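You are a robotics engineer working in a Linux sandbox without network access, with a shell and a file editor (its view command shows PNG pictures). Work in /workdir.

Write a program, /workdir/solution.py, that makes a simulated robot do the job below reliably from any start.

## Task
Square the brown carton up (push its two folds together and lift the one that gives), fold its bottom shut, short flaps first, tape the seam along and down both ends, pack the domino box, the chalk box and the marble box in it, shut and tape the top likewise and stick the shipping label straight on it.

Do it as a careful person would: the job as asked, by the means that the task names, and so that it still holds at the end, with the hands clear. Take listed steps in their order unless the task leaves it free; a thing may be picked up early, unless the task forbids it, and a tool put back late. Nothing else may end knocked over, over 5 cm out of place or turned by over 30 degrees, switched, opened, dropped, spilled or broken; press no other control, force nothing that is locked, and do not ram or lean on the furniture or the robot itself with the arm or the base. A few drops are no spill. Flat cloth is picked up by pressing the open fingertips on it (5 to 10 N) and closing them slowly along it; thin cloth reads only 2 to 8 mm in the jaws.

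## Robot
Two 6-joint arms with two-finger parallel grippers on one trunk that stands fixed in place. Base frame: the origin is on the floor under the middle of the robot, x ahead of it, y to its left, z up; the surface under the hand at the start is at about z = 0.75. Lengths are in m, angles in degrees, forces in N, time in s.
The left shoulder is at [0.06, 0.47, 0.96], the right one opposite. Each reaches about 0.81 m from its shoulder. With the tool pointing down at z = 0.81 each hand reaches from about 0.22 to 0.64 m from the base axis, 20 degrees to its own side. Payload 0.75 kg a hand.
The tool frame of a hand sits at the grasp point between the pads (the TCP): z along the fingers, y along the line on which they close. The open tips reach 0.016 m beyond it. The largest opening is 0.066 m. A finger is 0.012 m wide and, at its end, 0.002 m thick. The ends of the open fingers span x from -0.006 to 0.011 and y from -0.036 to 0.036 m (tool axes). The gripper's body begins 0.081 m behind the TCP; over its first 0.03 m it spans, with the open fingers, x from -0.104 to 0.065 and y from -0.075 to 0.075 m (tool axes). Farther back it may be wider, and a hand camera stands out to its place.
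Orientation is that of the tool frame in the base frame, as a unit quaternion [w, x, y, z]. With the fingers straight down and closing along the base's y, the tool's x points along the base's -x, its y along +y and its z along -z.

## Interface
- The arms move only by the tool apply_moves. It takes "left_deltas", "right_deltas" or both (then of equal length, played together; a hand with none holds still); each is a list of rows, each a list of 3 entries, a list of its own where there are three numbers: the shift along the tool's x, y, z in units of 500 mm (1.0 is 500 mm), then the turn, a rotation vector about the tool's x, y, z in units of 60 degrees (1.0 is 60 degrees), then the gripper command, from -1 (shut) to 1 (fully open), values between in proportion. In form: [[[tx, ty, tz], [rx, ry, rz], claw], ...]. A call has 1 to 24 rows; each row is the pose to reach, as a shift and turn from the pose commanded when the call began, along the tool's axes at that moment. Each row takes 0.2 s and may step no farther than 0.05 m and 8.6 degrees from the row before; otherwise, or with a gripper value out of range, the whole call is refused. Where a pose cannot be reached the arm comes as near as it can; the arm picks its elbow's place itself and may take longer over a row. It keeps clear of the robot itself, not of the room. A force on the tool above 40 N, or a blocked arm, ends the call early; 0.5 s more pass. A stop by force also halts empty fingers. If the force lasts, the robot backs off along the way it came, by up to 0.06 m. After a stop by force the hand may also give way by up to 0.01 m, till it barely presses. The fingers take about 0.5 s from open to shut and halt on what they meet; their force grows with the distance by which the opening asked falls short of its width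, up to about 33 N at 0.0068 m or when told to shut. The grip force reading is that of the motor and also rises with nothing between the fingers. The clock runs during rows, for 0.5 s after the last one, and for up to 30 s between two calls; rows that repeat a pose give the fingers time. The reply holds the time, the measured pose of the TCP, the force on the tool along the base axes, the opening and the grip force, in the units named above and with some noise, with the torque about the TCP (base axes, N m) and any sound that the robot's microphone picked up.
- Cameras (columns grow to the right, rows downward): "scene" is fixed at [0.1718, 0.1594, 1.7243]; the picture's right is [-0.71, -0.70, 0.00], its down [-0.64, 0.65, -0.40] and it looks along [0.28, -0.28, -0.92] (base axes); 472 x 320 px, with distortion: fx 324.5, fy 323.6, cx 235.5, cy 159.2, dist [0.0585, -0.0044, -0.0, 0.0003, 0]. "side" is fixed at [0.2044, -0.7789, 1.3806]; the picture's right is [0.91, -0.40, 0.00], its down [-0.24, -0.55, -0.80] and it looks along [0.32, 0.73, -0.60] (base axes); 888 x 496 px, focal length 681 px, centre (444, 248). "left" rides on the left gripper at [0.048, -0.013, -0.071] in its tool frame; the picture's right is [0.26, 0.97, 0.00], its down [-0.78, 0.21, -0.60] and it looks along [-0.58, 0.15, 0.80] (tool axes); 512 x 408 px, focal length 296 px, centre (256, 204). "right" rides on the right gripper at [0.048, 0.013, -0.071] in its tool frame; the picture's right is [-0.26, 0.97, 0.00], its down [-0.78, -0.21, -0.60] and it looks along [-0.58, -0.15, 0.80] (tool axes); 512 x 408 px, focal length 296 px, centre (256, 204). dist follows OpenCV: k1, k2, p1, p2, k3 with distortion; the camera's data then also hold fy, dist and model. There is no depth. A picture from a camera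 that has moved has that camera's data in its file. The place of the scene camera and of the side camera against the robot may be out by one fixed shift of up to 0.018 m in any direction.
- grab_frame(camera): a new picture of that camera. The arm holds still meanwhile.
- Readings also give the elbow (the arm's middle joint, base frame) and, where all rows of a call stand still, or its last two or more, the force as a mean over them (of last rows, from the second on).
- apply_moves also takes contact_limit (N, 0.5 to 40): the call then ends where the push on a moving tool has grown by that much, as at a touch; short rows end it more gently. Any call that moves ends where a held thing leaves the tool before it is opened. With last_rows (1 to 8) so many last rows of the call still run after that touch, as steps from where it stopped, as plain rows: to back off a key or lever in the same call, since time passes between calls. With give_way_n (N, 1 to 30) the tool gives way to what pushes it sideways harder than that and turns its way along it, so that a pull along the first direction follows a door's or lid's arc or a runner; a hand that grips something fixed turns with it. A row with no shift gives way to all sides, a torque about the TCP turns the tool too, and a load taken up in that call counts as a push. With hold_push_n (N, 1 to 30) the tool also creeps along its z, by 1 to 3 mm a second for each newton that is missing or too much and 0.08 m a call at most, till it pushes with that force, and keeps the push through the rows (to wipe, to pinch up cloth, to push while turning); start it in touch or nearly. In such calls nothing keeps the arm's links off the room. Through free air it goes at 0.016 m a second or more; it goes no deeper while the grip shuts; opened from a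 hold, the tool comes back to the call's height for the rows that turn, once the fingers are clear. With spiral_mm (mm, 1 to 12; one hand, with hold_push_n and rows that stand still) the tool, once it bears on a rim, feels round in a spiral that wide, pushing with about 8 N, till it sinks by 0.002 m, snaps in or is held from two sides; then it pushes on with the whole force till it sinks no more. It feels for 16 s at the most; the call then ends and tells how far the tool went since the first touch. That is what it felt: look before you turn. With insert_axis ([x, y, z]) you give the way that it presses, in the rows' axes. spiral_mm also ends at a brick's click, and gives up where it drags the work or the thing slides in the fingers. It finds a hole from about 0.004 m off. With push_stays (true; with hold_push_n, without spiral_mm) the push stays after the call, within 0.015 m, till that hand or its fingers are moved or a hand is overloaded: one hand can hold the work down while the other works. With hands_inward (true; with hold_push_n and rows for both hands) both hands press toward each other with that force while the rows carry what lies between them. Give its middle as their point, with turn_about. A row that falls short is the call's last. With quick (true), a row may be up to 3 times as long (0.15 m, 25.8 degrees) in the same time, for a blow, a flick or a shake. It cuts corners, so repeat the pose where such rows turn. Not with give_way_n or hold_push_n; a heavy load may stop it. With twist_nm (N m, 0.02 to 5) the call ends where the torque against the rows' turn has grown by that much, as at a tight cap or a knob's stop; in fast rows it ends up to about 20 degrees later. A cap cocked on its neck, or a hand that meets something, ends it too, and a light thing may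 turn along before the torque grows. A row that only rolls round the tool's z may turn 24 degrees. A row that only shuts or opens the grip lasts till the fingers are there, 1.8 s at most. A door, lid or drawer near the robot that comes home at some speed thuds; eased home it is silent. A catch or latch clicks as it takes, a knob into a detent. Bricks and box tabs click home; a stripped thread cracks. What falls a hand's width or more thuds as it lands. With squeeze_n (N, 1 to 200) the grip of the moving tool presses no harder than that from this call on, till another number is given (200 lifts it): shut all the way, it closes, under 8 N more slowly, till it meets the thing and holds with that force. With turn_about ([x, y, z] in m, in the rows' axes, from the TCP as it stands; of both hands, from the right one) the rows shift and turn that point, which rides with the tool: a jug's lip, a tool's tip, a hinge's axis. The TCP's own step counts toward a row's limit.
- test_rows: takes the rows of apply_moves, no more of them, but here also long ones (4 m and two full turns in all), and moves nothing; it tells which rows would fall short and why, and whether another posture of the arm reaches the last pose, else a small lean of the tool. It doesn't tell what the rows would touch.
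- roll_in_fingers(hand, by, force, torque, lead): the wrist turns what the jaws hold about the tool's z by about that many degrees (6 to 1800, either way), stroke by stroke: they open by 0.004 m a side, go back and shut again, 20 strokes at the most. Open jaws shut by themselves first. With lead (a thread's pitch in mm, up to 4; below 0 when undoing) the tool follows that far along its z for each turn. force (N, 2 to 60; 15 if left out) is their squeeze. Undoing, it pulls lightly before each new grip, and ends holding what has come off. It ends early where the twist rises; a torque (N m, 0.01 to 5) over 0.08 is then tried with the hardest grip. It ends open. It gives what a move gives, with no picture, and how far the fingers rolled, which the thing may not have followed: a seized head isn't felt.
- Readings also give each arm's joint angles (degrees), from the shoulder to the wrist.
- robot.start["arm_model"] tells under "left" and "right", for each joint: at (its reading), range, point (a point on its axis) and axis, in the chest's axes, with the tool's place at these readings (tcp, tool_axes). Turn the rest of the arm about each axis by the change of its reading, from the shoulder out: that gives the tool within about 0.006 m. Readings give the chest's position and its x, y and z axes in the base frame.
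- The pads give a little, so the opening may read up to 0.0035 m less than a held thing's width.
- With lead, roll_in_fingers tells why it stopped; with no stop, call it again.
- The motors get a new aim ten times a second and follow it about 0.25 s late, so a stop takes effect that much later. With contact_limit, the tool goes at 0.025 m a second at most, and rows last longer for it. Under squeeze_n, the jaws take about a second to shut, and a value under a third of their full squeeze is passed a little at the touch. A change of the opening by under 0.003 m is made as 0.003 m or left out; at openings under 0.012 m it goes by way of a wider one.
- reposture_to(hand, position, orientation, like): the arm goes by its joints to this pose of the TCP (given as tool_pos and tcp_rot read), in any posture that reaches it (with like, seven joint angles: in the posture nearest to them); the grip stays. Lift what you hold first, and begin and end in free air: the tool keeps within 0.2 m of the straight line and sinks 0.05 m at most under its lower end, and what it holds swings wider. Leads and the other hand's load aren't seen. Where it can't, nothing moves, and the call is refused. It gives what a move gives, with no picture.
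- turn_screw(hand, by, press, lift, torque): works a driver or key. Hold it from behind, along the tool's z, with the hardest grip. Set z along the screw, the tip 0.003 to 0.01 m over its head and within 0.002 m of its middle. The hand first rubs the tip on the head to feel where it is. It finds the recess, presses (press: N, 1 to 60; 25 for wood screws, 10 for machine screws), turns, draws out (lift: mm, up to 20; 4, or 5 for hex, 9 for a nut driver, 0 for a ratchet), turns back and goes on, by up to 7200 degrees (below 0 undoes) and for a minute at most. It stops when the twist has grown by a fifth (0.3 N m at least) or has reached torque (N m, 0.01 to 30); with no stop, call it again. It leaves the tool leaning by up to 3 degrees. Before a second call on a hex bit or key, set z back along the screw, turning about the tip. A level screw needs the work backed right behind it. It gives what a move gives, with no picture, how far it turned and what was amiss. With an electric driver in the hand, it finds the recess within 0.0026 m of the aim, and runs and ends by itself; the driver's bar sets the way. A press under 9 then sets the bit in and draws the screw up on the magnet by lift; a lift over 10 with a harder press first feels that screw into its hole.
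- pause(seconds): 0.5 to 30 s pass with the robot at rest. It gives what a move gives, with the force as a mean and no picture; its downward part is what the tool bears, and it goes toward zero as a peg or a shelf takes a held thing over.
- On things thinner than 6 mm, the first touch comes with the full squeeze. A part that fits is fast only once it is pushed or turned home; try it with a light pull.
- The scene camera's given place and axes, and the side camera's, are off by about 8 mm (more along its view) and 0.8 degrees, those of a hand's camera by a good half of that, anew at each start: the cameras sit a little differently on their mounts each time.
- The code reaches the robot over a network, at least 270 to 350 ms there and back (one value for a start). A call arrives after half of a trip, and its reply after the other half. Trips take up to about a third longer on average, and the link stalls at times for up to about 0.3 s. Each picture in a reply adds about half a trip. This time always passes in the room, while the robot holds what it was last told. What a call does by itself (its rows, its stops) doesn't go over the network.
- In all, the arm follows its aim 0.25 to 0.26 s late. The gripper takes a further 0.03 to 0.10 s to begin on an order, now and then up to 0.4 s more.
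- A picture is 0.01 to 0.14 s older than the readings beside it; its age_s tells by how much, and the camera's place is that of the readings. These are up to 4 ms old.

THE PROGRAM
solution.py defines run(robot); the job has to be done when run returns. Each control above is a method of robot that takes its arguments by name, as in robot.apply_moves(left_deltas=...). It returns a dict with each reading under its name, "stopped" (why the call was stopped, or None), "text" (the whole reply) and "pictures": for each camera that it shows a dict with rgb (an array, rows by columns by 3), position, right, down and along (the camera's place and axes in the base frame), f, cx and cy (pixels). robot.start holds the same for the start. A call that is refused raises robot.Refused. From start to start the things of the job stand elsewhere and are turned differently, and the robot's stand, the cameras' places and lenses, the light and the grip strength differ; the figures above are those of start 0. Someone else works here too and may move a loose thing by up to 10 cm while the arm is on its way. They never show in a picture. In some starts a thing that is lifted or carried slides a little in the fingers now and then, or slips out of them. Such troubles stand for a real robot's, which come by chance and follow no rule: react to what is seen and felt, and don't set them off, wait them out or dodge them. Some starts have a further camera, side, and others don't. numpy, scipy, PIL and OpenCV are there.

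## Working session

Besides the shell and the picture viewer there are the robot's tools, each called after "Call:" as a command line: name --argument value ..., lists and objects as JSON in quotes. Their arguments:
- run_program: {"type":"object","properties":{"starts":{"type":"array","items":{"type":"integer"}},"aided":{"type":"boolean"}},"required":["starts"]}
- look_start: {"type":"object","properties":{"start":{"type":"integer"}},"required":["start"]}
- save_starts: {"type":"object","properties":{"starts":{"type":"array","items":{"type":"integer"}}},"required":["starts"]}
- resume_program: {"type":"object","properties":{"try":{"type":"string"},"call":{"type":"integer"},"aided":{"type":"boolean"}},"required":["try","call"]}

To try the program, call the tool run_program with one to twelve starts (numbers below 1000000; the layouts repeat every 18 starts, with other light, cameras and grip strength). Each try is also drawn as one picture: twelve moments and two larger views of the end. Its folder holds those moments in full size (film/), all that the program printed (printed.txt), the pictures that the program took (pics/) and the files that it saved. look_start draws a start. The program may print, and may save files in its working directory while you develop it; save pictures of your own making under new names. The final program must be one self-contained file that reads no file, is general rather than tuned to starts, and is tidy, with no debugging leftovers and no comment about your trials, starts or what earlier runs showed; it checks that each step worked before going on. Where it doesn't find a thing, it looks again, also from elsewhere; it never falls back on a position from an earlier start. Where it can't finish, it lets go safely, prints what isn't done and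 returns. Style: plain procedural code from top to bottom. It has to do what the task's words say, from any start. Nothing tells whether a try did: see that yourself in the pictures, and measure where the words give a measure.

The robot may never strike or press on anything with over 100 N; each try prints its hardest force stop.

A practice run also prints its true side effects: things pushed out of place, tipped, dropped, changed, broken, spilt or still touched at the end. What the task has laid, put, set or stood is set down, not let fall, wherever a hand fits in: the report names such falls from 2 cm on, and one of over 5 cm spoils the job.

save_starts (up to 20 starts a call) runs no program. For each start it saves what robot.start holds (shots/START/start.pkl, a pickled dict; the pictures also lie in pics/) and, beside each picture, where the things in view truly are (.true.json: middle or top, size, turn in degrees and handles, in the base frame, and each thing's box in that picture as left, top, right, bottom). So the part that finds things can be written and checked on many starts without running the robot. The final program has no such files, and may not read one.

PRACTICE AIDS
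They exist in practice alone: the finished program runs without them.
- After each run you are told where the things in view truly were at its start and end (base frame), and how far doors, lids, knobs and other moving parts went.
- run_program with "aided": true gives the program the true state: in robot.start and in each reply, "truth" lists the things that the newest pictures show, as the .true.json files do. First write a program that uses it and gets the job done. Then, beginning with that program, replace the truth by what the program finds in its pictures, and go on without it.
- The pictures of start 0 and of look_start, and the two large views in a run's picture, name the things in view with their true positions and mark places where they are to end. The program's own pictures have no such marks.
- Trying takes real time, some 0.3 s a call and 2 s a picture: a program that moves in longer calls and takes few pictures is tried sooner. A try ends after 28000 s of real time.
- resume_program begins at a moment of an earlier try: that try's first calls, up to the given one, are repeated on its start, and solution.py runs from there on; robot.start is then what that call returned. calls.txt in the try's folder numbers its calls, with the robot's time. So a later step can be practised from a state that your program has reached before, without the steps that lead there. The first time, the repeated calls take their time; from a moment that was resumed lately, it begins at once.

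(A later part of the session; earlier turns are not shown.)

Call:
run_program --starts '[23,20,22,24,25]' --aided true

```text
start 23: the program ran to its end; ended at 794 s after 363 calls; force stops 0; side effects: parcel domino on the floor; parcel domino was dropped, not set down; domino box was let fall 74 cm into its place; picture: runs/087_start23/film.png
truly, at the start (base frame, m): brown carton middle [0.494, -0.171, 0.752], turned -60.0 degrees; domino box middle [0.432, 0.07, 0.773], turned -87.0 degrees; brown carton inside top [0.455, -0.193, 0.828], turned -60.0 degrees; chalk box middle [0.524, 0.055, 0.77], turned -80.0 degrees; marble box middle [0.517, 0.164, 0.778], turned -76.0 degrees; shipping label middle [0.645, 0.093, 0.831], turned -84.0 degrees; brown carton left bottom flap middle [0.403, -0.183, 0.758], turned to 0.0 degrees (shut 90.0, open 0.0); brown carton front bottom flap middle [0.417, -0.215, 0.752], turned to 0.0 degrees (shut 90.0, open 0.0); brown carton left wall middle [0.477, -0.14, 0.758], turned to 2.0 degrees (shut 90.0, open 0.0); black packing board middle [0.542, 0.117, 0.753], turned -84.0 degrees; brown carton left top flap middle [0.55, -0.098, 0.758], turned to 0.0 degrees (shut 90.0, open 0.0); brown carton back bottom flap middle [0.492, -0.345, 0.761], turned to 0.0 degrees (shut 90.0, open 0.0); brown carton front top flap middle [0.571, -0.127, 0.752], turned to 0.0 degrees (shut 90.0, open 0.0); brown carton back wall middle [0.569, -0.301, 0.761], turned to 178.0 degrees (shut 90.0, open 0.0); brown carton right bottom flap middle [0.513, -0.374, 0.754], turned to -0.0 degrees (shut 90.0, open 0.0)
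truly, at the end (base frame, m): brown carton middle [0.424, -0.352, 0.802], turned -177.0 degrees; domino box middle [0.341, -0.059, 0.017], turned -119.0 degrees; brown carton inside top [0.421, -0.275, 0.758], turned -177.0 degrees; chalk box middle [0.524, 0.055, 0.77], turned -80.0 degrees; marble box middle [0.517, 0.164, 0.778], turned -76.0 degrees; shipping label middle [0.645, 0.093, 0.831], turned -84.0 degrees; brown carton right top flap middle [0.308, -0.281, 0.887], turned to 1.2 degrees (shut 90.0, open 0.0); brown carton front top flap middle [0.425, -0.372, 0.886], turned to -31.5 degrees (shut 90.0, open 0.0); brown carton right wall middle [0.307, -0.281, 0.802], turned to 88.9 degrees (shut 90.0, open 0.0); brown carton back top flap middle [0.413, -0.18, 0.887], turned to -28.3 degrees (shut 90.0, open 0.0); brown carton right bottom flap middle [0.346, -0.278, 0.756], turned to 89.9 degrees (shut 90.0, open 0.0); brown carton left top flap middle [0.531, -0.27, 0.887], turned to -0.2 degrees (shut 90.0, open 0.0); brown carton front bottom flap middle [0.422, -0.314, 0.752], turned to 90.2 degrees (shut 90.0, open 0.0); brown carton back wall middle [0.414, -0.199, 0.802], turned to 91.1 degrees (shut 90.0, open 0.0); brown carton back bottom flap middle [0.416, -0.237, 0.752], turned to 90.2 degrees (shut 90.0, open 0.0); brown carton left wall middle [0.531, -0.27, 0.802], turned to 88.9 degrees (shut 90.0, open 0.0)
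truly, parts that move: brown carton left bottom flap turns from 90 (shut) to 0 (open) degrees: 0 at the start, 0 to 110.5 on the way, 89.9 at the end; brown carton front bottom flap turns from 90 (shut) to 0 (open) degrees: 0 at the start, -1.5 to 90.3 on the way, 90.2 at the end; brown carton left wall turns from 90 (shut) to 0 (open) degrees: 2 at the start, 2 to 135 on the way, 88.9 at the end; brown carton left top flap turns from 90 (shut) to 0 (open) degrees: 0 at the start, -0.2 to 0.6 on the way, -0.2 at the end; brown carton back bottom flap turns from 90 (shut) to 0 (open) degrees: 0 at the start, -1.7 to 90.3 on the way, 90.2 at the end; brown carton front top flap turns from 90 (shut) to 0 (open) degrees: 0 at the start, -65.4 to 5 on the way, -31.5 at the end; brown carton back wall turns from 90 (shut) to 0 (open) degrees: 178 at the start, 45 to 178 on the way, 91.1 at the end; brown carton right bottom flap turns from 90 (shut) to 0 (open) degrees: -0 at the start, -0 to 106.3 on the way, 89.9 at the end
FAILED Failed('the domino box was not found') [('fill', 2192), ('pack', 2061), ('stow', 2035), ('pick_box', 1988), ('reach_for', 1173), ('still_there', 1154), ('find', 1077)] 361
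Not done: packing the boxes; shutting and taping the top; sticking the label on. Reason: the domino box was not found.

start 20: the program ran to its end; ended at 1551 s after 692 calls; force stops 0; side effects: none; picture: runs/087_start20/film.png
truly, at the start (base frame, m): brown carton middle [0.44, -0.13, 0.752], turned -105.0 degrees; domino box middle [0.317, 0.127, 0.773], turned -94.0 degrees; brown carton inside top [0.397, -0.118, 0.828], turned -105.0 degrees; chalk box middle [0.407, 0.1, 0.77], turned -87.0 degrees; marble box middle [0.414, 0.21, 0.778], turned -83.0 degrees; shipping label middle [0.532, 0.123, 0.831], turned -91.0 degrees; brown carton left bottom flap middle [0.367, -0.073, 0.758], turned to 0.0 degrees (shut 90.0, open 0.0); brown carton front bottom flap middle [0.354, -0.106, 0.752], turned to 0.0 degrees (shut 90.0, open 0.0); brown carton left wall middle [0.449, -0.096, 0.758], turned to 2.0 degrees (shut 90.0, open 0.0); brown carton back bottom flap middle [0.314, -0.251, 0.761], turned to 0.0 degrees (shut 90.0, open 0.0); brown carton back wall middle [0.4, -0.274, 0.761], turned to 178.0 degrees (shut 90.0, open 0.0); brown carton left top flap middle [0.531, -0.118, 0.758], turned to 0.0 degrees (shut 90.0, open 0.0); brown carton front top flap middle [0.525, -0.153, 0.752], turned to 0.0 degrees (shut 90.0, open 0.0); brown carton back top flap middle [0.486, -0.298, 0.761], turned to 0.0 degrees (shut 90.0, open 0.0); black packing board middle [0.433, 0.16, 0.753], turned -91.0 degrees; label feeder middle [0.558, 0.123, 0.793], turned -91.0 degrees
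truly, at the end (base frame, m): brown carton middle [0.365, -0.232, 0.802], turned 158.0 degrees; domino box middle [0.364, -0.146, 0.774], turned 157.0 degrees; brown carton inside top [0.395, -0.161, 0.758], turned 158.0 degrees; chalk box middle [0.36, -0.145, 0.805], turned -22.0 degrees; marble box middle [0.462, -0.189, 0.78], turned 67.0 degrees; shipping label middle [0.401, -0.134, 0.855], turned -111.0 degrees; brown carton front top flap middle [0.38, -0.196, 0.853], turned to 90.2 degrees (shut 90.0, open 0.0); brown carton right top flap middle [0.325, -0.131, 0.849], turned to 90.0 degrees (shut 90.0, open 0.0); brown carton left top flap middle [0.461, -0.189, 0.849], turned to 90.0 degrees (shut 90.0, open 0.0); brown carton back top flap middle [0.406, -0.123, 0.853], turned to 90.3 degrees (shut 90.0, open 0.0); brown carton right wall middle [0.289, -0.117, 0.802], turned to 88.3 degrees (shut 90.0, open 0.0); brown carton front bottom flap middle [0.38, -0.196, 0.752], turned to 90.0 degrees (shut 90.0, open 0.0); red tape gun middle [0.443, -0.527, 0.785], turned 17.0 degrees; brown carton left wall middle [0.496, -0.203, 0.802], turned to 88.3 degrees (shut 90.0, open 0.0); green side board middle [0.42, -0.554, 0.753], turned -89.0 degrees; brown carton left bottom flap middle [0.461, -0.189, 0.755], turned to 89.7 degrees (shut 90.0, open 0.0)
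truly, parts that move: brown carton left bottom flap turns from 90 (shut) to 0 (open) degrees: 0 at the start, 0 to 106.9 on the way, 89.7 at the end; brown carton front bottom flap turns from 90 (shut) to 0 (open) degrees: 0 at the start, -1.5 to 90.3 on the way, 90 at the end; brown carton left wall turns from 90 (shut) to 0 (open) degrees: 2 at the start, 2 to 135 on the way, 88.3 at the end; brown carton back bottom flap turns from 90 (shut) to 0 (open) degrees: 0 at the start, -2.1 to 90.3 on the way, 90 at the end; brown carton back wall turns from 90 (shut) to 0 (open) degrees: 178 at the start, 45 to 178 on the way, 91.7 at the end; brown carton left top flap turns from 90 (shut) to 0 (open) degrees: 0 at the start, 0 to 103.7 on the way, 90 at the end; brown carton front top flap turns from 90 (shut) to 0 (open) degrees: 0 at the start, -66.5 to 90.3 on the way, 90.2 at the end; brown carton back top flap turns from 90 (shut) to 0 (open) degrees: 0 at the start, -58.5 to 90.3 on the way, 90.3 at the end
The carton is packed, taped and labelled.

start 22: the program ran to its end; ended at 484 s after 216 calls; force stops 0; side effects: none; picture: runs/087_start22/film.png
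truly, at the start (base frame, m): brown carton middle [0.46, -0.139, 0.752], turned -122.0 degrees; domino box middle [0.402, 0.13, 0.773], turned -86.0 degrees; brown carton inside top [0.422, -0.116, 0.828], turned -122.0 degrees; chalk box middle [0.494, 0.117, 0.77], turned -79.0 degrees; marble box middle [0.486, 0.226, 0.778], turned -75.0 degrees; shipping label middle [0.615, 0.157, 0.831], turned -83.0 degrees; brown carton back bottom flap middle [0.305, -0.22, 0.761], turned to 0.0 degrees (shut 90.0, open 0.0); brown carton front bottom flap middle [0.384, -0.092, 0.752], turned to 0.0 degrees (shut 90.0, open 0.0); brown carton back wall middle [0.381, -0.267, 0.761], turned to 178.0 degrees (shut 90.0, open 0.0); brown carton left bottom flap middle [0.406, -0.065, 0.758], turned to 0.0 degrees (shut 90.0, open 0.0); brown carton left wall middle [0.478, -0.109, 0.758], turned to 2.0 degrees (shut 90.0, open 0.0); brown carton back top flap middle [0.456, -0.313, 0.761], turned to 0.0 degrees (shut 90.0, open 0.0); brown carton front top flap middle [0.535, -0.186, 0.752], turned to 0.0 degrees (shut 90.0, open 0.0); brown carton left top flap middle [0.55, -0.154, 0.758], turned to 0.0 degrees (shut 90.0, open 0.0)
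truly, at the end (base frame, m): brown carton middle [0.339, -0.224, 0.876], turned -25.0 degrees; domino box middle [0.402, 0.13, 0.773], turned -86.0 degrees; brown carton inside top [0.371, -0.154, 0.921], turned -25.0 degrees; chalk box middle [0.494, 0.117, 0.77], turned -79.0 degrees; marble box middle [0.486, 0.226, 0.778], turned -75.0 degrees; shipping label middle [0.615, 0.157, 0.831], turned -83.0 degrees; brown carton front bottom flap middle [0.355, -0.189, 0.927], turned to 90.2 degrees (shut 90.0, open 0.0); brown carton left bottom flap middle [0.306, -0.125, 0.923], turned to 90.0 degrees (shut 90.0, open 0.0); brown carton right bottom flap middle [0.44, -0.185, 0.923], turned to 90.0 degrees (shut 90.0, open 0.0); brown carton front top flap middle [0.34, -0.223, 0.788], turned to 1.1 degrees (shut 90.0, open 0.0); brown carton back bottom flap middle [0.391, -0.121, 0.927], turned to 90.3 degrees (shut 90.0, open 0.0); brown carton left wall middle [0.271, -0.108, 0.876], turned to 88.4 degrees (shut 90.0, open 0.0); brown carton right wall middle [0.475, -0.202, 0.876], turned to 88.4 degrees (shut 90.0, open 0.0); brown carton left top flap middle [0.271, -0.108, 0.792], turned to 0.0 degrees (shut 90.0, open 0.0); brown carton back wall middle [0.407, -0.086, 0.876], turned to 91.6 degrees (shut 90.0, open 0.0); brown carton right top flap middle [0.475, -0.202, 0.792], turned to -0.0 degrees (shut 90.0, open 0.0)
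truly, parts that move: brown carton back bottom flap turns from 90 (shut) to 0 (open) degrees: 0 at the start, -3.1 to 90.3 on the way, 90.3 at the end; brown carton front bottom flap turns from 90 (shut) to 0 (open) degrees: 0 at the start, -1.4 to 90.3 on the way, 90.2 at the end; brown carton back wall turns from 90 (shut) to 0 (open) degrees: 178 at the start, 45 to 178 on the way, 91.6 at the end; brown carton left bottom flap turns from 90 (shut) to 0 (open) degrees: 0 at the start, 0 to 103.4 on the way, 90 at the end; brown carton left wall turns from 90 (shut) to 0 (open) degrees: 2 at the start, 2 to 135 on the way, 88.4 at the end; brown carton back top flap turns from 90 (shut) to 0 (open) degrees: 0 at the start, -4.3 to 2.7 on the way, 1.9 at the end; brown carton front top flap turns from 90 (shut) to 0 (open) degrees: 0 at the start, 0 to 7.7 on the way, 1.1 at the end; brown carton left top flap turns from 90 (shut) to 0 (open) degrees: 0 at the start, 0 to 0 on the way, 0 at the end
FAILED Failed('the left hand does not bear on the carton as it should') [('close_bottom', 2187), ('close_end', 1909), ('lay_tape', 1866), ('press', 1644), ('set_on', 1639), ('check_bearing', 1631), ('check', 20)] 212
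Not done: shutting and taping the bottom; packing the boxes; shutting and taping the top; sticking the label on. Reason: the left hand does not bear on the carton as it should.

start 24: the program ran to its end; ended at 836 s after 366 calls; force stops 0; side effects: none; picture: runs/087_start24/film.png
truly, at the start (base frame, m): brown carton middle [0.438, -0.065, 0.752], turned -86.0 degrees; domino box middle [0.583, 0.37, 0.773], turned 103.0 degrees; brown carton inside top [0.393, -0.068, 0.828], turned -86.0 degrees; chalk box middle [0.489, 0.37, 0.77], turned 110.0 degrees; marble box middle [0.514, 0.262, 0.778], turned 114.0 degrees; shipping label middle [0.375, 0.312, 0.831], turned 106.0 degrees; brown carton left bottom flap middle [0.351, -0.036, 0.758], turned to 0.0 degrees (shut 90.0, open 0.0); brown carton front bottom flap middle [0.349, -0.071, 0.752], turned to 0.0 degrees (shut 90.0, open 0.0); brown carton left wall middle [0.435, -0.03, 0.758], turned to 2.0 degrees (shut 90.0, open 0.0); brown carton left top flap middle [0.52, -0.024, 0.758], turned to 0.0 degrees (shut 90.0, open 0.0); brown carton back bottom flap middle [0.36, -0.221, 0.761], turned to 0.0 degrees (shut 90.0, open 0.0); brown carton front top flap middle [0.526, -0.059, 0.752], turned to 0.0 degrees (shut 90.0, open 0.0); label feeder middle [0.35, 0.305, 0.793], turned 106.0 degrees; brown carton back wall middle [0.448, -0.215, 0.761], turned to 178.0 degrees (shut 90.0, open 0.0); brown carton back top flap middle [0.537, -0.209, 0.761], turned to 0.0 degrees (shut 90.0, open 0.0); black packing board middle [0.481, 0.305, 0.753], turned 106.0 degrees
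truly, at the end (base frame, m): brown carton middle [0.417, -0.104, 0.876], turned 156.0 degrees; domino box middle [0.583, 0.37, 0.773], turned 103.0 degrees; brown carton inside top [0.386, -0.174, 0.921], turned 156.0 degrees; chalk box middle [0.489, 0.37, 0.77], turned 110.0 degrees; marble box middle [0.514, 0.262, 0.778], turned 114.0 degrees; shipping label middle [0.375, 0.312, 0.831], turned 106.0 degrees; brown carton back bottom flap middle [0.367, -0.217, 0.951], turned to 52.2 degrees (shut 90.0, open 0.0); brown carton back wall middle [0.355, -0.244, 0.876], turned to 90.1 degrees (shut 90.0, open 0.0); label feeder middle [0.35, 0.305, 0.793], turned 106.0 degrees; brown carton right bottom flap middle [0.319, -0.144, 0.925], turned to 87.1 degrees (shut 90.0, open 0.0); brown carton left bottom flap middle [0.454, -0.204, 0.925], turned to 87.1 degrees (shut 90.0, open 0.0); brown carton back top flap middle [0.355, -0.244, 0.788], turned to 0.8 degrees (shut 90.0, open 0.0); brown carton right wall middle [0.284, -0.129, 0.876], turned to 89.9 degrees (shut 90.0, open 0.0); brown carton front bottom flap middle [0.405, -0.131, 0.951], turned to 52.2 degrees (shut 90.0, open 0.0); red tape gun middle [0.443, -0.398, 0.785], turned 39.0 degrees; brown carton left wall middle [0.488, -0.219, 0.876], turned to 89.9 degrees (shut 90.0, open 0.0)
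truly, parts that move: brown carton left bottom flap turns from 90 (shut) to 0 (open) degrees: 0 at the start, 0 to 102.5 on the way, 87.1 at the end; brown carton front bottom flap turns from 90 (shut) to 0 (open) degrees: 0 at the start, 0 to 90.3 on the way, 52.2 at the end; brown carton left wall turns from 90 (shut) to 0 (open) degrees: 2 at the start, 2 to 135 on the way, 89.9 at the end; brown carton left top flap turns from 90 (shut) to 0 (open) degrees: 0 at the start, 0 to 0 on the way, -0 at the end; brown carton back bottom flap turns from 90 (shut) to 0 (open) degrees: 0 at the start, -1.7 to 90.3 on the way, 52.2 at the end; brown carton front top flap turns from 90 (shut) to 0 (open) degrees: 0 at the start, -2.2 to 1.9 on the way, 1.3 at the end; brown carton back wall turns from 90 (shut) to 0 (open) degrees: 178 at the start, 45 to 178 on the way, 90.1 at the end; brown carton back top flap turns from 90 (shut) to 0 (open) degrees: 0 at the start, 0 to 3.8 on the way, 0.8 at the end
FAILED Failed('the tape does not lie along all of the seam') [('close_bottom', 2187), ('close_end', 1914)] 362
Not done: shutting and taping the bottom; packing the boxes; shutting and taping the top; sticking the label on. Reason: the tape does not lie along all of the seam.

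start 25: the program ran to its end; ended at 958 s after 410 calls; force stops 0; side effects: none; picture: runs/087_start25/film.png
truly, at the start (base frame, m): brown carton middle [0.47, -0.075, 0.752], turned -90.0 degrees; domino box middle [0.349, 0.155, 0.773], turned -93.0 degrees; brown carton inside top [0.425, -0.075, 0.828], turned -90.0 degrees; chalk box middle [0.439, 0.13, 0.77], turned -86.0 degrees; marble box middle [0.444, 0.24, 0.778], turned -82.0 degrees; shipping label middle [0.564, 0.155, 0.831], turned -90.0 degrees; black packing board middle [0.464, 0.19, 0.753], turned -90.0 degrees; brown carton left bottom flap middle [0.385, -0.04, 0.758], turned to 0.0 degrees (shut 90.0, open 0.0); brown carton front bottom flap middle [0.381, -0.075, 0.752], turned to 0.0 degrees (shut 90.0, open 0.0); label feeder middle [0.59, 0.155, 0.793], turned -90.0 degrees; brown carton left wall middle [0.47, -0.04, 0.758], turned to 2.0 degrees (shut 90.0, open 0.0); brown carton back bottom flap middle [0.381, -0.225, 0.761], turned to 0.0 degrees (shut 90.0, open 0.0); brown carton back wall middle [0.47, -0.225, 0.761], turned to 178.0 degrees (shut 90.0, open 0.0); brown carton left top flap middle [0.555, -0.04, 0.758], turned to 0.0 degrees (shut 90.0, open 0.0); brown carton front top flap middle [0.559, -0.075, 0.752], turned to 0.0 degrees (shut 90.0, open 0.0); brown carton back top flap middle [0.559, -0.225, 0.761], turned to 0.0 degrees (shut 90.0, open 0.0)
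truly, at the end (base frame, m): brown carton middle [0.351, -0.23, 0.876], turned -23.0 degrees; domino box middle [0.349, 0.155, 0.773], turned -93.0 degrees; brown carton inside top [0.381, -0.159, 0.921], turned -23.0 degrees; chalk box middle [0.439, 0.13, 0.77], turned -86.0 degrees; marble box middle [0.444, 0.24, 0.778], turned -82.0 degrees; shipping label middle [0.564, 0.155, 0.831], turned -90.0 degrees; brown carton front bottom flap middle [0.363, -0.202, 0.95], turned to 52.7 degrees (shut 90.0, open 0.0); brown carton left bottom flap middle [0.314, -0.132, 0.924], turned to 88.1 degrees (shut 90.0, open 0.0); brown carton right bottom flap middle [0.451, -0.188, 0.924], turned to 88.1 degrees (shut 90.0, open 0.0); brown carton front top flap middle [0.351, -0.23, 0.788], turned to 0.5 degrees (shut 90.0, open 0.0); brown carton left wall middle [0.279, -0.117, 0.876], turned to 88.6 degrees (shut 90.0, open 0.0); brown carton back bottom flap middle [0.402, -0.118, 0.95], turned to 52.6 degrees (shut 90.0, open 0.0); brown carton right wall middle [0.486, -0.203, 0.876], turned to 88.6 degrees (shut 90.0, open 0.0); brown carton left top flap middle [0.279, -0.117, 0.792], turned to 0.0 degrees (shut 90.0, open 0.0); brown carton back wall middle [0.414, -0.09, 0.876], turned to 91.4 degrees (shut 90.0, open 0.0); red tape gun middle [0.51, -0.404, 0.785], turned 11.0 degrees
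truly, parts that move: brown carton left bottom flap turns from 90 (shut) to 0 (open) degrees: 0 at the start, 0 to 110.7 on the way, 88.1 at the end; brown carton front bottom flap turns from 90 (shut) to 0 (open) degrees: 0 at the start, -1.5 to 90.3 on the way, 52.7 at the end; brown carton left wall turns from 90 (shut) to 0 (open) degrees: 2 at the start, 2 to 135 on the way, 88.6 at the end; brown carton back bottom flap turns from 90 (shut) to 0 (open) degrees: 0 at the start, -1.6 to 90.3 on the way, 52.6 at the end; brown carton back wall turns from 90 (shut) to 0 (open) degrees: 178 at the start, 45 to 178 on the way, 91.4 at the end; brown carton left top flap turns from 90 (shut) to 0 (open) degrees: 0 at the start, 0 to 0 on the way, 0 at the end; brown carton front top flap turns from 90 (shut) to 0 (open) degrees: 0 at the start, 0 to 5.1 on the way, 0.5 at the end; brown carton back top flap turns from 90 (shut) to 0 (open) degrees: 0 at the start, -3.2 to 2.4 on the way, 0.5 at the end
FAILED Failed('the tape does not lie along all of the seam') [('close_bottom', 2187), ('close_end', 1914)] 403
Not done: shutting and taping the bottom; packing the boxes; shutting and taping the top; sticking the label on. Reason: the tape does not lie along all of the seam.
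```

```bash
cd /workdir; for s in 24 25 22; do echo == $s; sed -n '/stand_on_flaps/,$p' runs/087_start$s/log.txt | grep -v "set_box\|take_gun\|put_gun" | cut -c1-170; done; echo == 20; sed -n '/stand_on_flaps/,$p' runs/087_start20/log.txt | grep "see_gun\|start_tape\|taped\|still" | cut -c1-150
```

```text
== 24
118 stand_on_flaps [ 397 -164  879] [-21   0   0  90   1   1   1   0] C[ 387 -173  876] y-22.8 up[  0 -90   0] th90 
127 fold_short_flaps [ 397 -164  879] [-21   0   0  90  90  90   1   0] C[ 386 -172  876] y-23.5 up[  0 -90   0] th90 lbo=102 rbo=102
158 fold_long_flaps [ 397 -164  879] [-21   0   0  90  90  90  90  90] C[ 386 -174  876] y-23.7 up[  0 -90   0] th90 babo=90 fbo=90 lbo=90 rbo=90
161 see_carton [ 398 -163  877] [-22   0   0  90  90  90  90  90] C[ 386 -174  876] y-23.7 up[  0 -90   0] th90 babo=90 fbo=90 lbo=90 rbo=90
177 see_gun [193.7  34.5   7.2] piv 3.6  G piv14 inp-1 tool[188  36  24] carton[-157   67  136]
183 see_gun [192.1  34.5   1. ] piv -0.1  G piv14 inp0 tool[193  38  24] carton[-147   30   70]
189 see_gun [191.1  34.5 -32.1] piv -5.5  G piv12 inp-4 tool[197  26  17] carton[-159   29   62]
193 start_tape False  G piv11 inp-4 tool[197  24  12] carton[-160   58   62]
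206 see_carton [ 396 -164  876] [-22   0   0  90  90  90  90  90] C[ 387 -173  876] y-23.7 up[  0 -90   0] th90 babo=90 fbo=90 lbo=90 rbo=90
215 still_there gun
230 see_gun [183.7  34.5  -8.1] piv -1.7  G piv11 inp-0 tool[186  38  16] carton[-154   56  139]
236 see_gun [186.8  34.5   8.6] piv 0.3  G piv11 inp0 tool[190  39  16] carton[-145   36   63]
242 see_gun [190.3  34.5 -15.8] piv -1.4  G piv10 inp-0 tool[195  37  13] carton[-147   14   60]
246 start_tape False  G piv10 inp-0 tool[197  38  13] carton[-145   40   63]
259 see_carton [ 397 -165  875] [-22   0   0  90  90  90  90  90] C[ 386 -173  876] y-23.7 up[  0 -90   0] th90 babo=90 fbo=90 lbo=90 rbo=90
268 still_there gun
283 see_gun [195.3  34.5  -5.4] piv -0.3  G piv16 inp0 tool[186  39  31] carton[-155   71  138]
289 see_gun [197.3  34.5  16.1] piv 3.9  G piv15 inp-0 tool[194  37  29] carton[-148   45   67]
295 see_gun [201.4  34.5   6.7] piv 5.4  G piv16 inp1 tool[198  40  30] carton[-145   24   67]
299 start_tape False  G piv15 inp-3 tool[203  27  29] carton[-156   32   62]
312 see_carton [ 397 -166  876] [-22   0   0  90  90  90  90  90] C[ 386 -173  876] y-23.7 up[  0 -90   0] th90 babo=90 fbo=90 lbo=90 rbo=90
321 still_there gun
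336 see_gun [194.2  34.5  -0.8] piv 0.7  G piv14 inp0 tool[187  38  27] carton[-154   67  137]
342 see_gun [190.9  34.5   6.9] piv 0.6  G piv14 inp1 tool[192  41  25] carton[-146   36   71]
348 see_gun [194.4  34.5 -23.8] piv -2.9  G piv13 inp-0 tool[196  38  24] carton[-148   27   62]
352 start_tape False  G piv13 inp-0 tool[198  37  22] carton[-148   56   67]
== 25
134 stand_on_flaps [ 387 -157  877] [-22   0   0  96   0  -1  -2   2] C[ 387 -159  876] y-22.5 up[  0 -90   0] th85 
143 fold_short_flaps [ 387 -157  877] [-22   0   0  96  90  90  -2   2] C[ 382 -159  876] y-22.8 up[  0 -90   0] th88 lbo=106 rbo=105
177 fold_long_flaps [ 387 -157  877] [-22   0   0  96  90  90  90  90] C[ 383 -160  876] y-22.8 up[  0 -90   0] th89 babo=90 fbo=90 lbo=90 rbo=90
180 see_carton [ 390 -161  878] [-22   0   0  96  90  90  90  90] C[ 383 -159  876] y-22.7 up[  0 -90   0] th88 babo=90 fbo=90 lbo=90 rbo=90
212 see_gun [183.5  34.5  -3.2] piv -0.5  G piv-1 inp-1 tool[186  33 -11] carton[-160   20  137]
218 see_gun [187.   34.5  12.3] piv 3.2  G piv2 inp-1 tool[189  32  -1] carton[-154    4   63]
224 see_gun [187.6  34.5   6.5] piv 5.4  G piv4 inp-1 tool[192  32   4] carton[-154   -6   64]
228 start_tape False  G piv6 inp-1 tool[194  32  12] carton[-153    7   61]
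242 see_carton [ 389 -161  878] [-23   0   0  96  90  90  90  90] C[ 382 -160  876] y-22.8 up[  0 -90   0] th89 babo=90 fbo=90 lbo=90 rbo=90
253 still_there gun
264 see_gun [184.8  34.5  -1.6] piv 0.1  G piv-0 inp-0 tool[188  35  -8] carton[-156   23  134]
270 see_gun [187.7  34.5   5.4] piv -0.9  G piv2 inp-1 tool[191  31  -1] carton[-152    2   62]
276 see_gun [190.2  34.5  -1.3] piv 2.9  G piv2 inp-1 tool[193  31   0] carton[-153   -3   62]
280 start_tape False  G piv4 inp-2 tool[196  29   6] carton[-155    8   62]
294 see_carton [ 390 -162  877] [-23   0   0  96  90  90  90  90] C[ 382 -160  876] y-22.7 up[  0 -90   0] th89 babo=90 fbo=90 lbo=90 rbo=90
305 still_there gun
323 see_gun [183.4  34.5 -10. ] piv -4.8  G piv-4 inp-0 tool[185  35  -8] carton[-157   23  135]
329 see_gun [186.6  34.5  -1.1] piv -4.6  G piv-4 inp-1 tool[189  32  -8] carton[-155    2   62]
335 see_gun [186.   34.5  -3.6] piv -1.1  G piv-4 inp-1 tool[191  31  -8] carton[-154   -5   62]
339 start_tape False  G piv-3 inp-1 tool[195  31  -5] carton[-152   -1   58]
352 see_carton [ 389 -161  877] [-22   0   0  96  90  90  90  90] C[ 382 -160  876] y-22.6 up[  0 -90   0] th89 babo=90 fbo=90 lbo=90 rbo=90
362 still_there gun
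377 see_gun [191.4  34.5  -1.5] piv -0.8  G piv9 inp-1 tool[188  32  21] carton[-161   52  136]
383 see_gun [191.2  34.5  15.6] piv 2.0  G piv9 inp-1 tool[191  32  20] carton[-153   23   67]
389 see_gun [189.6  34.5  20. ] piv 10.5  G piv9 inp-1 tool[193  32  19] carton[-153    4   65]
393 start_tape False  G piv12 inp-1 tool[195  31  29] carton[-154    9   61]
== 22
130 stand_on_flaps [ 383 -154  881] [-22   0   0  93  -3   1  -1   2] C[ 373 -155  876] y-23.0 up[  0 -90   0] th86 
138 fold_short_flaps [ 383 -154  881] [-22   0   0  93  90  90  -1   2] C[ 373 -156  876] y-24.4 up[  0 -90   0] th88 lbo=103 rbo=103
172 fold_long_flaps [ 383 -154  881] [-22   0   0  93  90  90  90  90] C[ 373 -156  876] y-24.7 up[  0 -90   0] th88 babo=90 fbo=90 ft=3 lbo=90 rbo=90
175 see_carton [ 385 -151  874] [-24   0   0  93  90  90  90  90] C[ 373 -156  876] y-24.6 up[  0 -90   0] th88 babo=90 fbo=90 ft=2 lbo=90 rbo=90
191 see_gun [183.2  34.5 -14.4] piv -5.0  G piv-5 inp-0 tool[191  36 -24] carton[-157   15  126]
194 start_tape True  G piv-3 inp-6 tool[201  18 -19] carton[-127    4   32]
== 20
194 see_gun [181.6  34.5 -18. ] piv -5.5  G piv-6 inp0 tool[186  39 -24] carton[-154    7  133]
197 start_tape True  G piv-6 inp-5 tool[190  21 -24] carton[-126   -3   42]
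244 taped True
348 still_there chalk box
515 see_gun [182.2  34.5 -20.2] piv -5.7  G piv-6 inp0 tool[187  39 -25] carton[-151    6  132]
518 start_tape True  G piv-5 inp-6 tool[192  18 -23] carton[-126   -1   41]
558 taped False
575 still_there gun
590 see_gun [185.2  34.5 -14.3] piv -4.4  G piv-5 inp0 tool[190  38 -21] carton[-151   11  131]
593 start_tape True  G piv-4 inp-6 tool[195  17 -18] carton[-126   -3   42]
638 taped True
```

```bash
cd /workdir; wc -l src/*.py; ls runs | tail -12
```

```text
   377 src/a_base.py
   166 src/b_calib.py
   180 src/c_room.py
   202 src/d_vision.py
    97 src/e_things.py
   153 src/f_look.py
   230 src/g_square.py
   139 src/h_turn.py
   162 src/i_fold.py
   208 src/j_tape.py
   152 src/k_pack.py
   114 src/l_label.py
    21 src/y_job.py
    29 src/z_run.py
  2230 total
084_start5
084_start9
085_start13
086_start0
086_start1
086_start3
086_start5
087_start20
087_start22
087_start23
087_start24
087_start25
```

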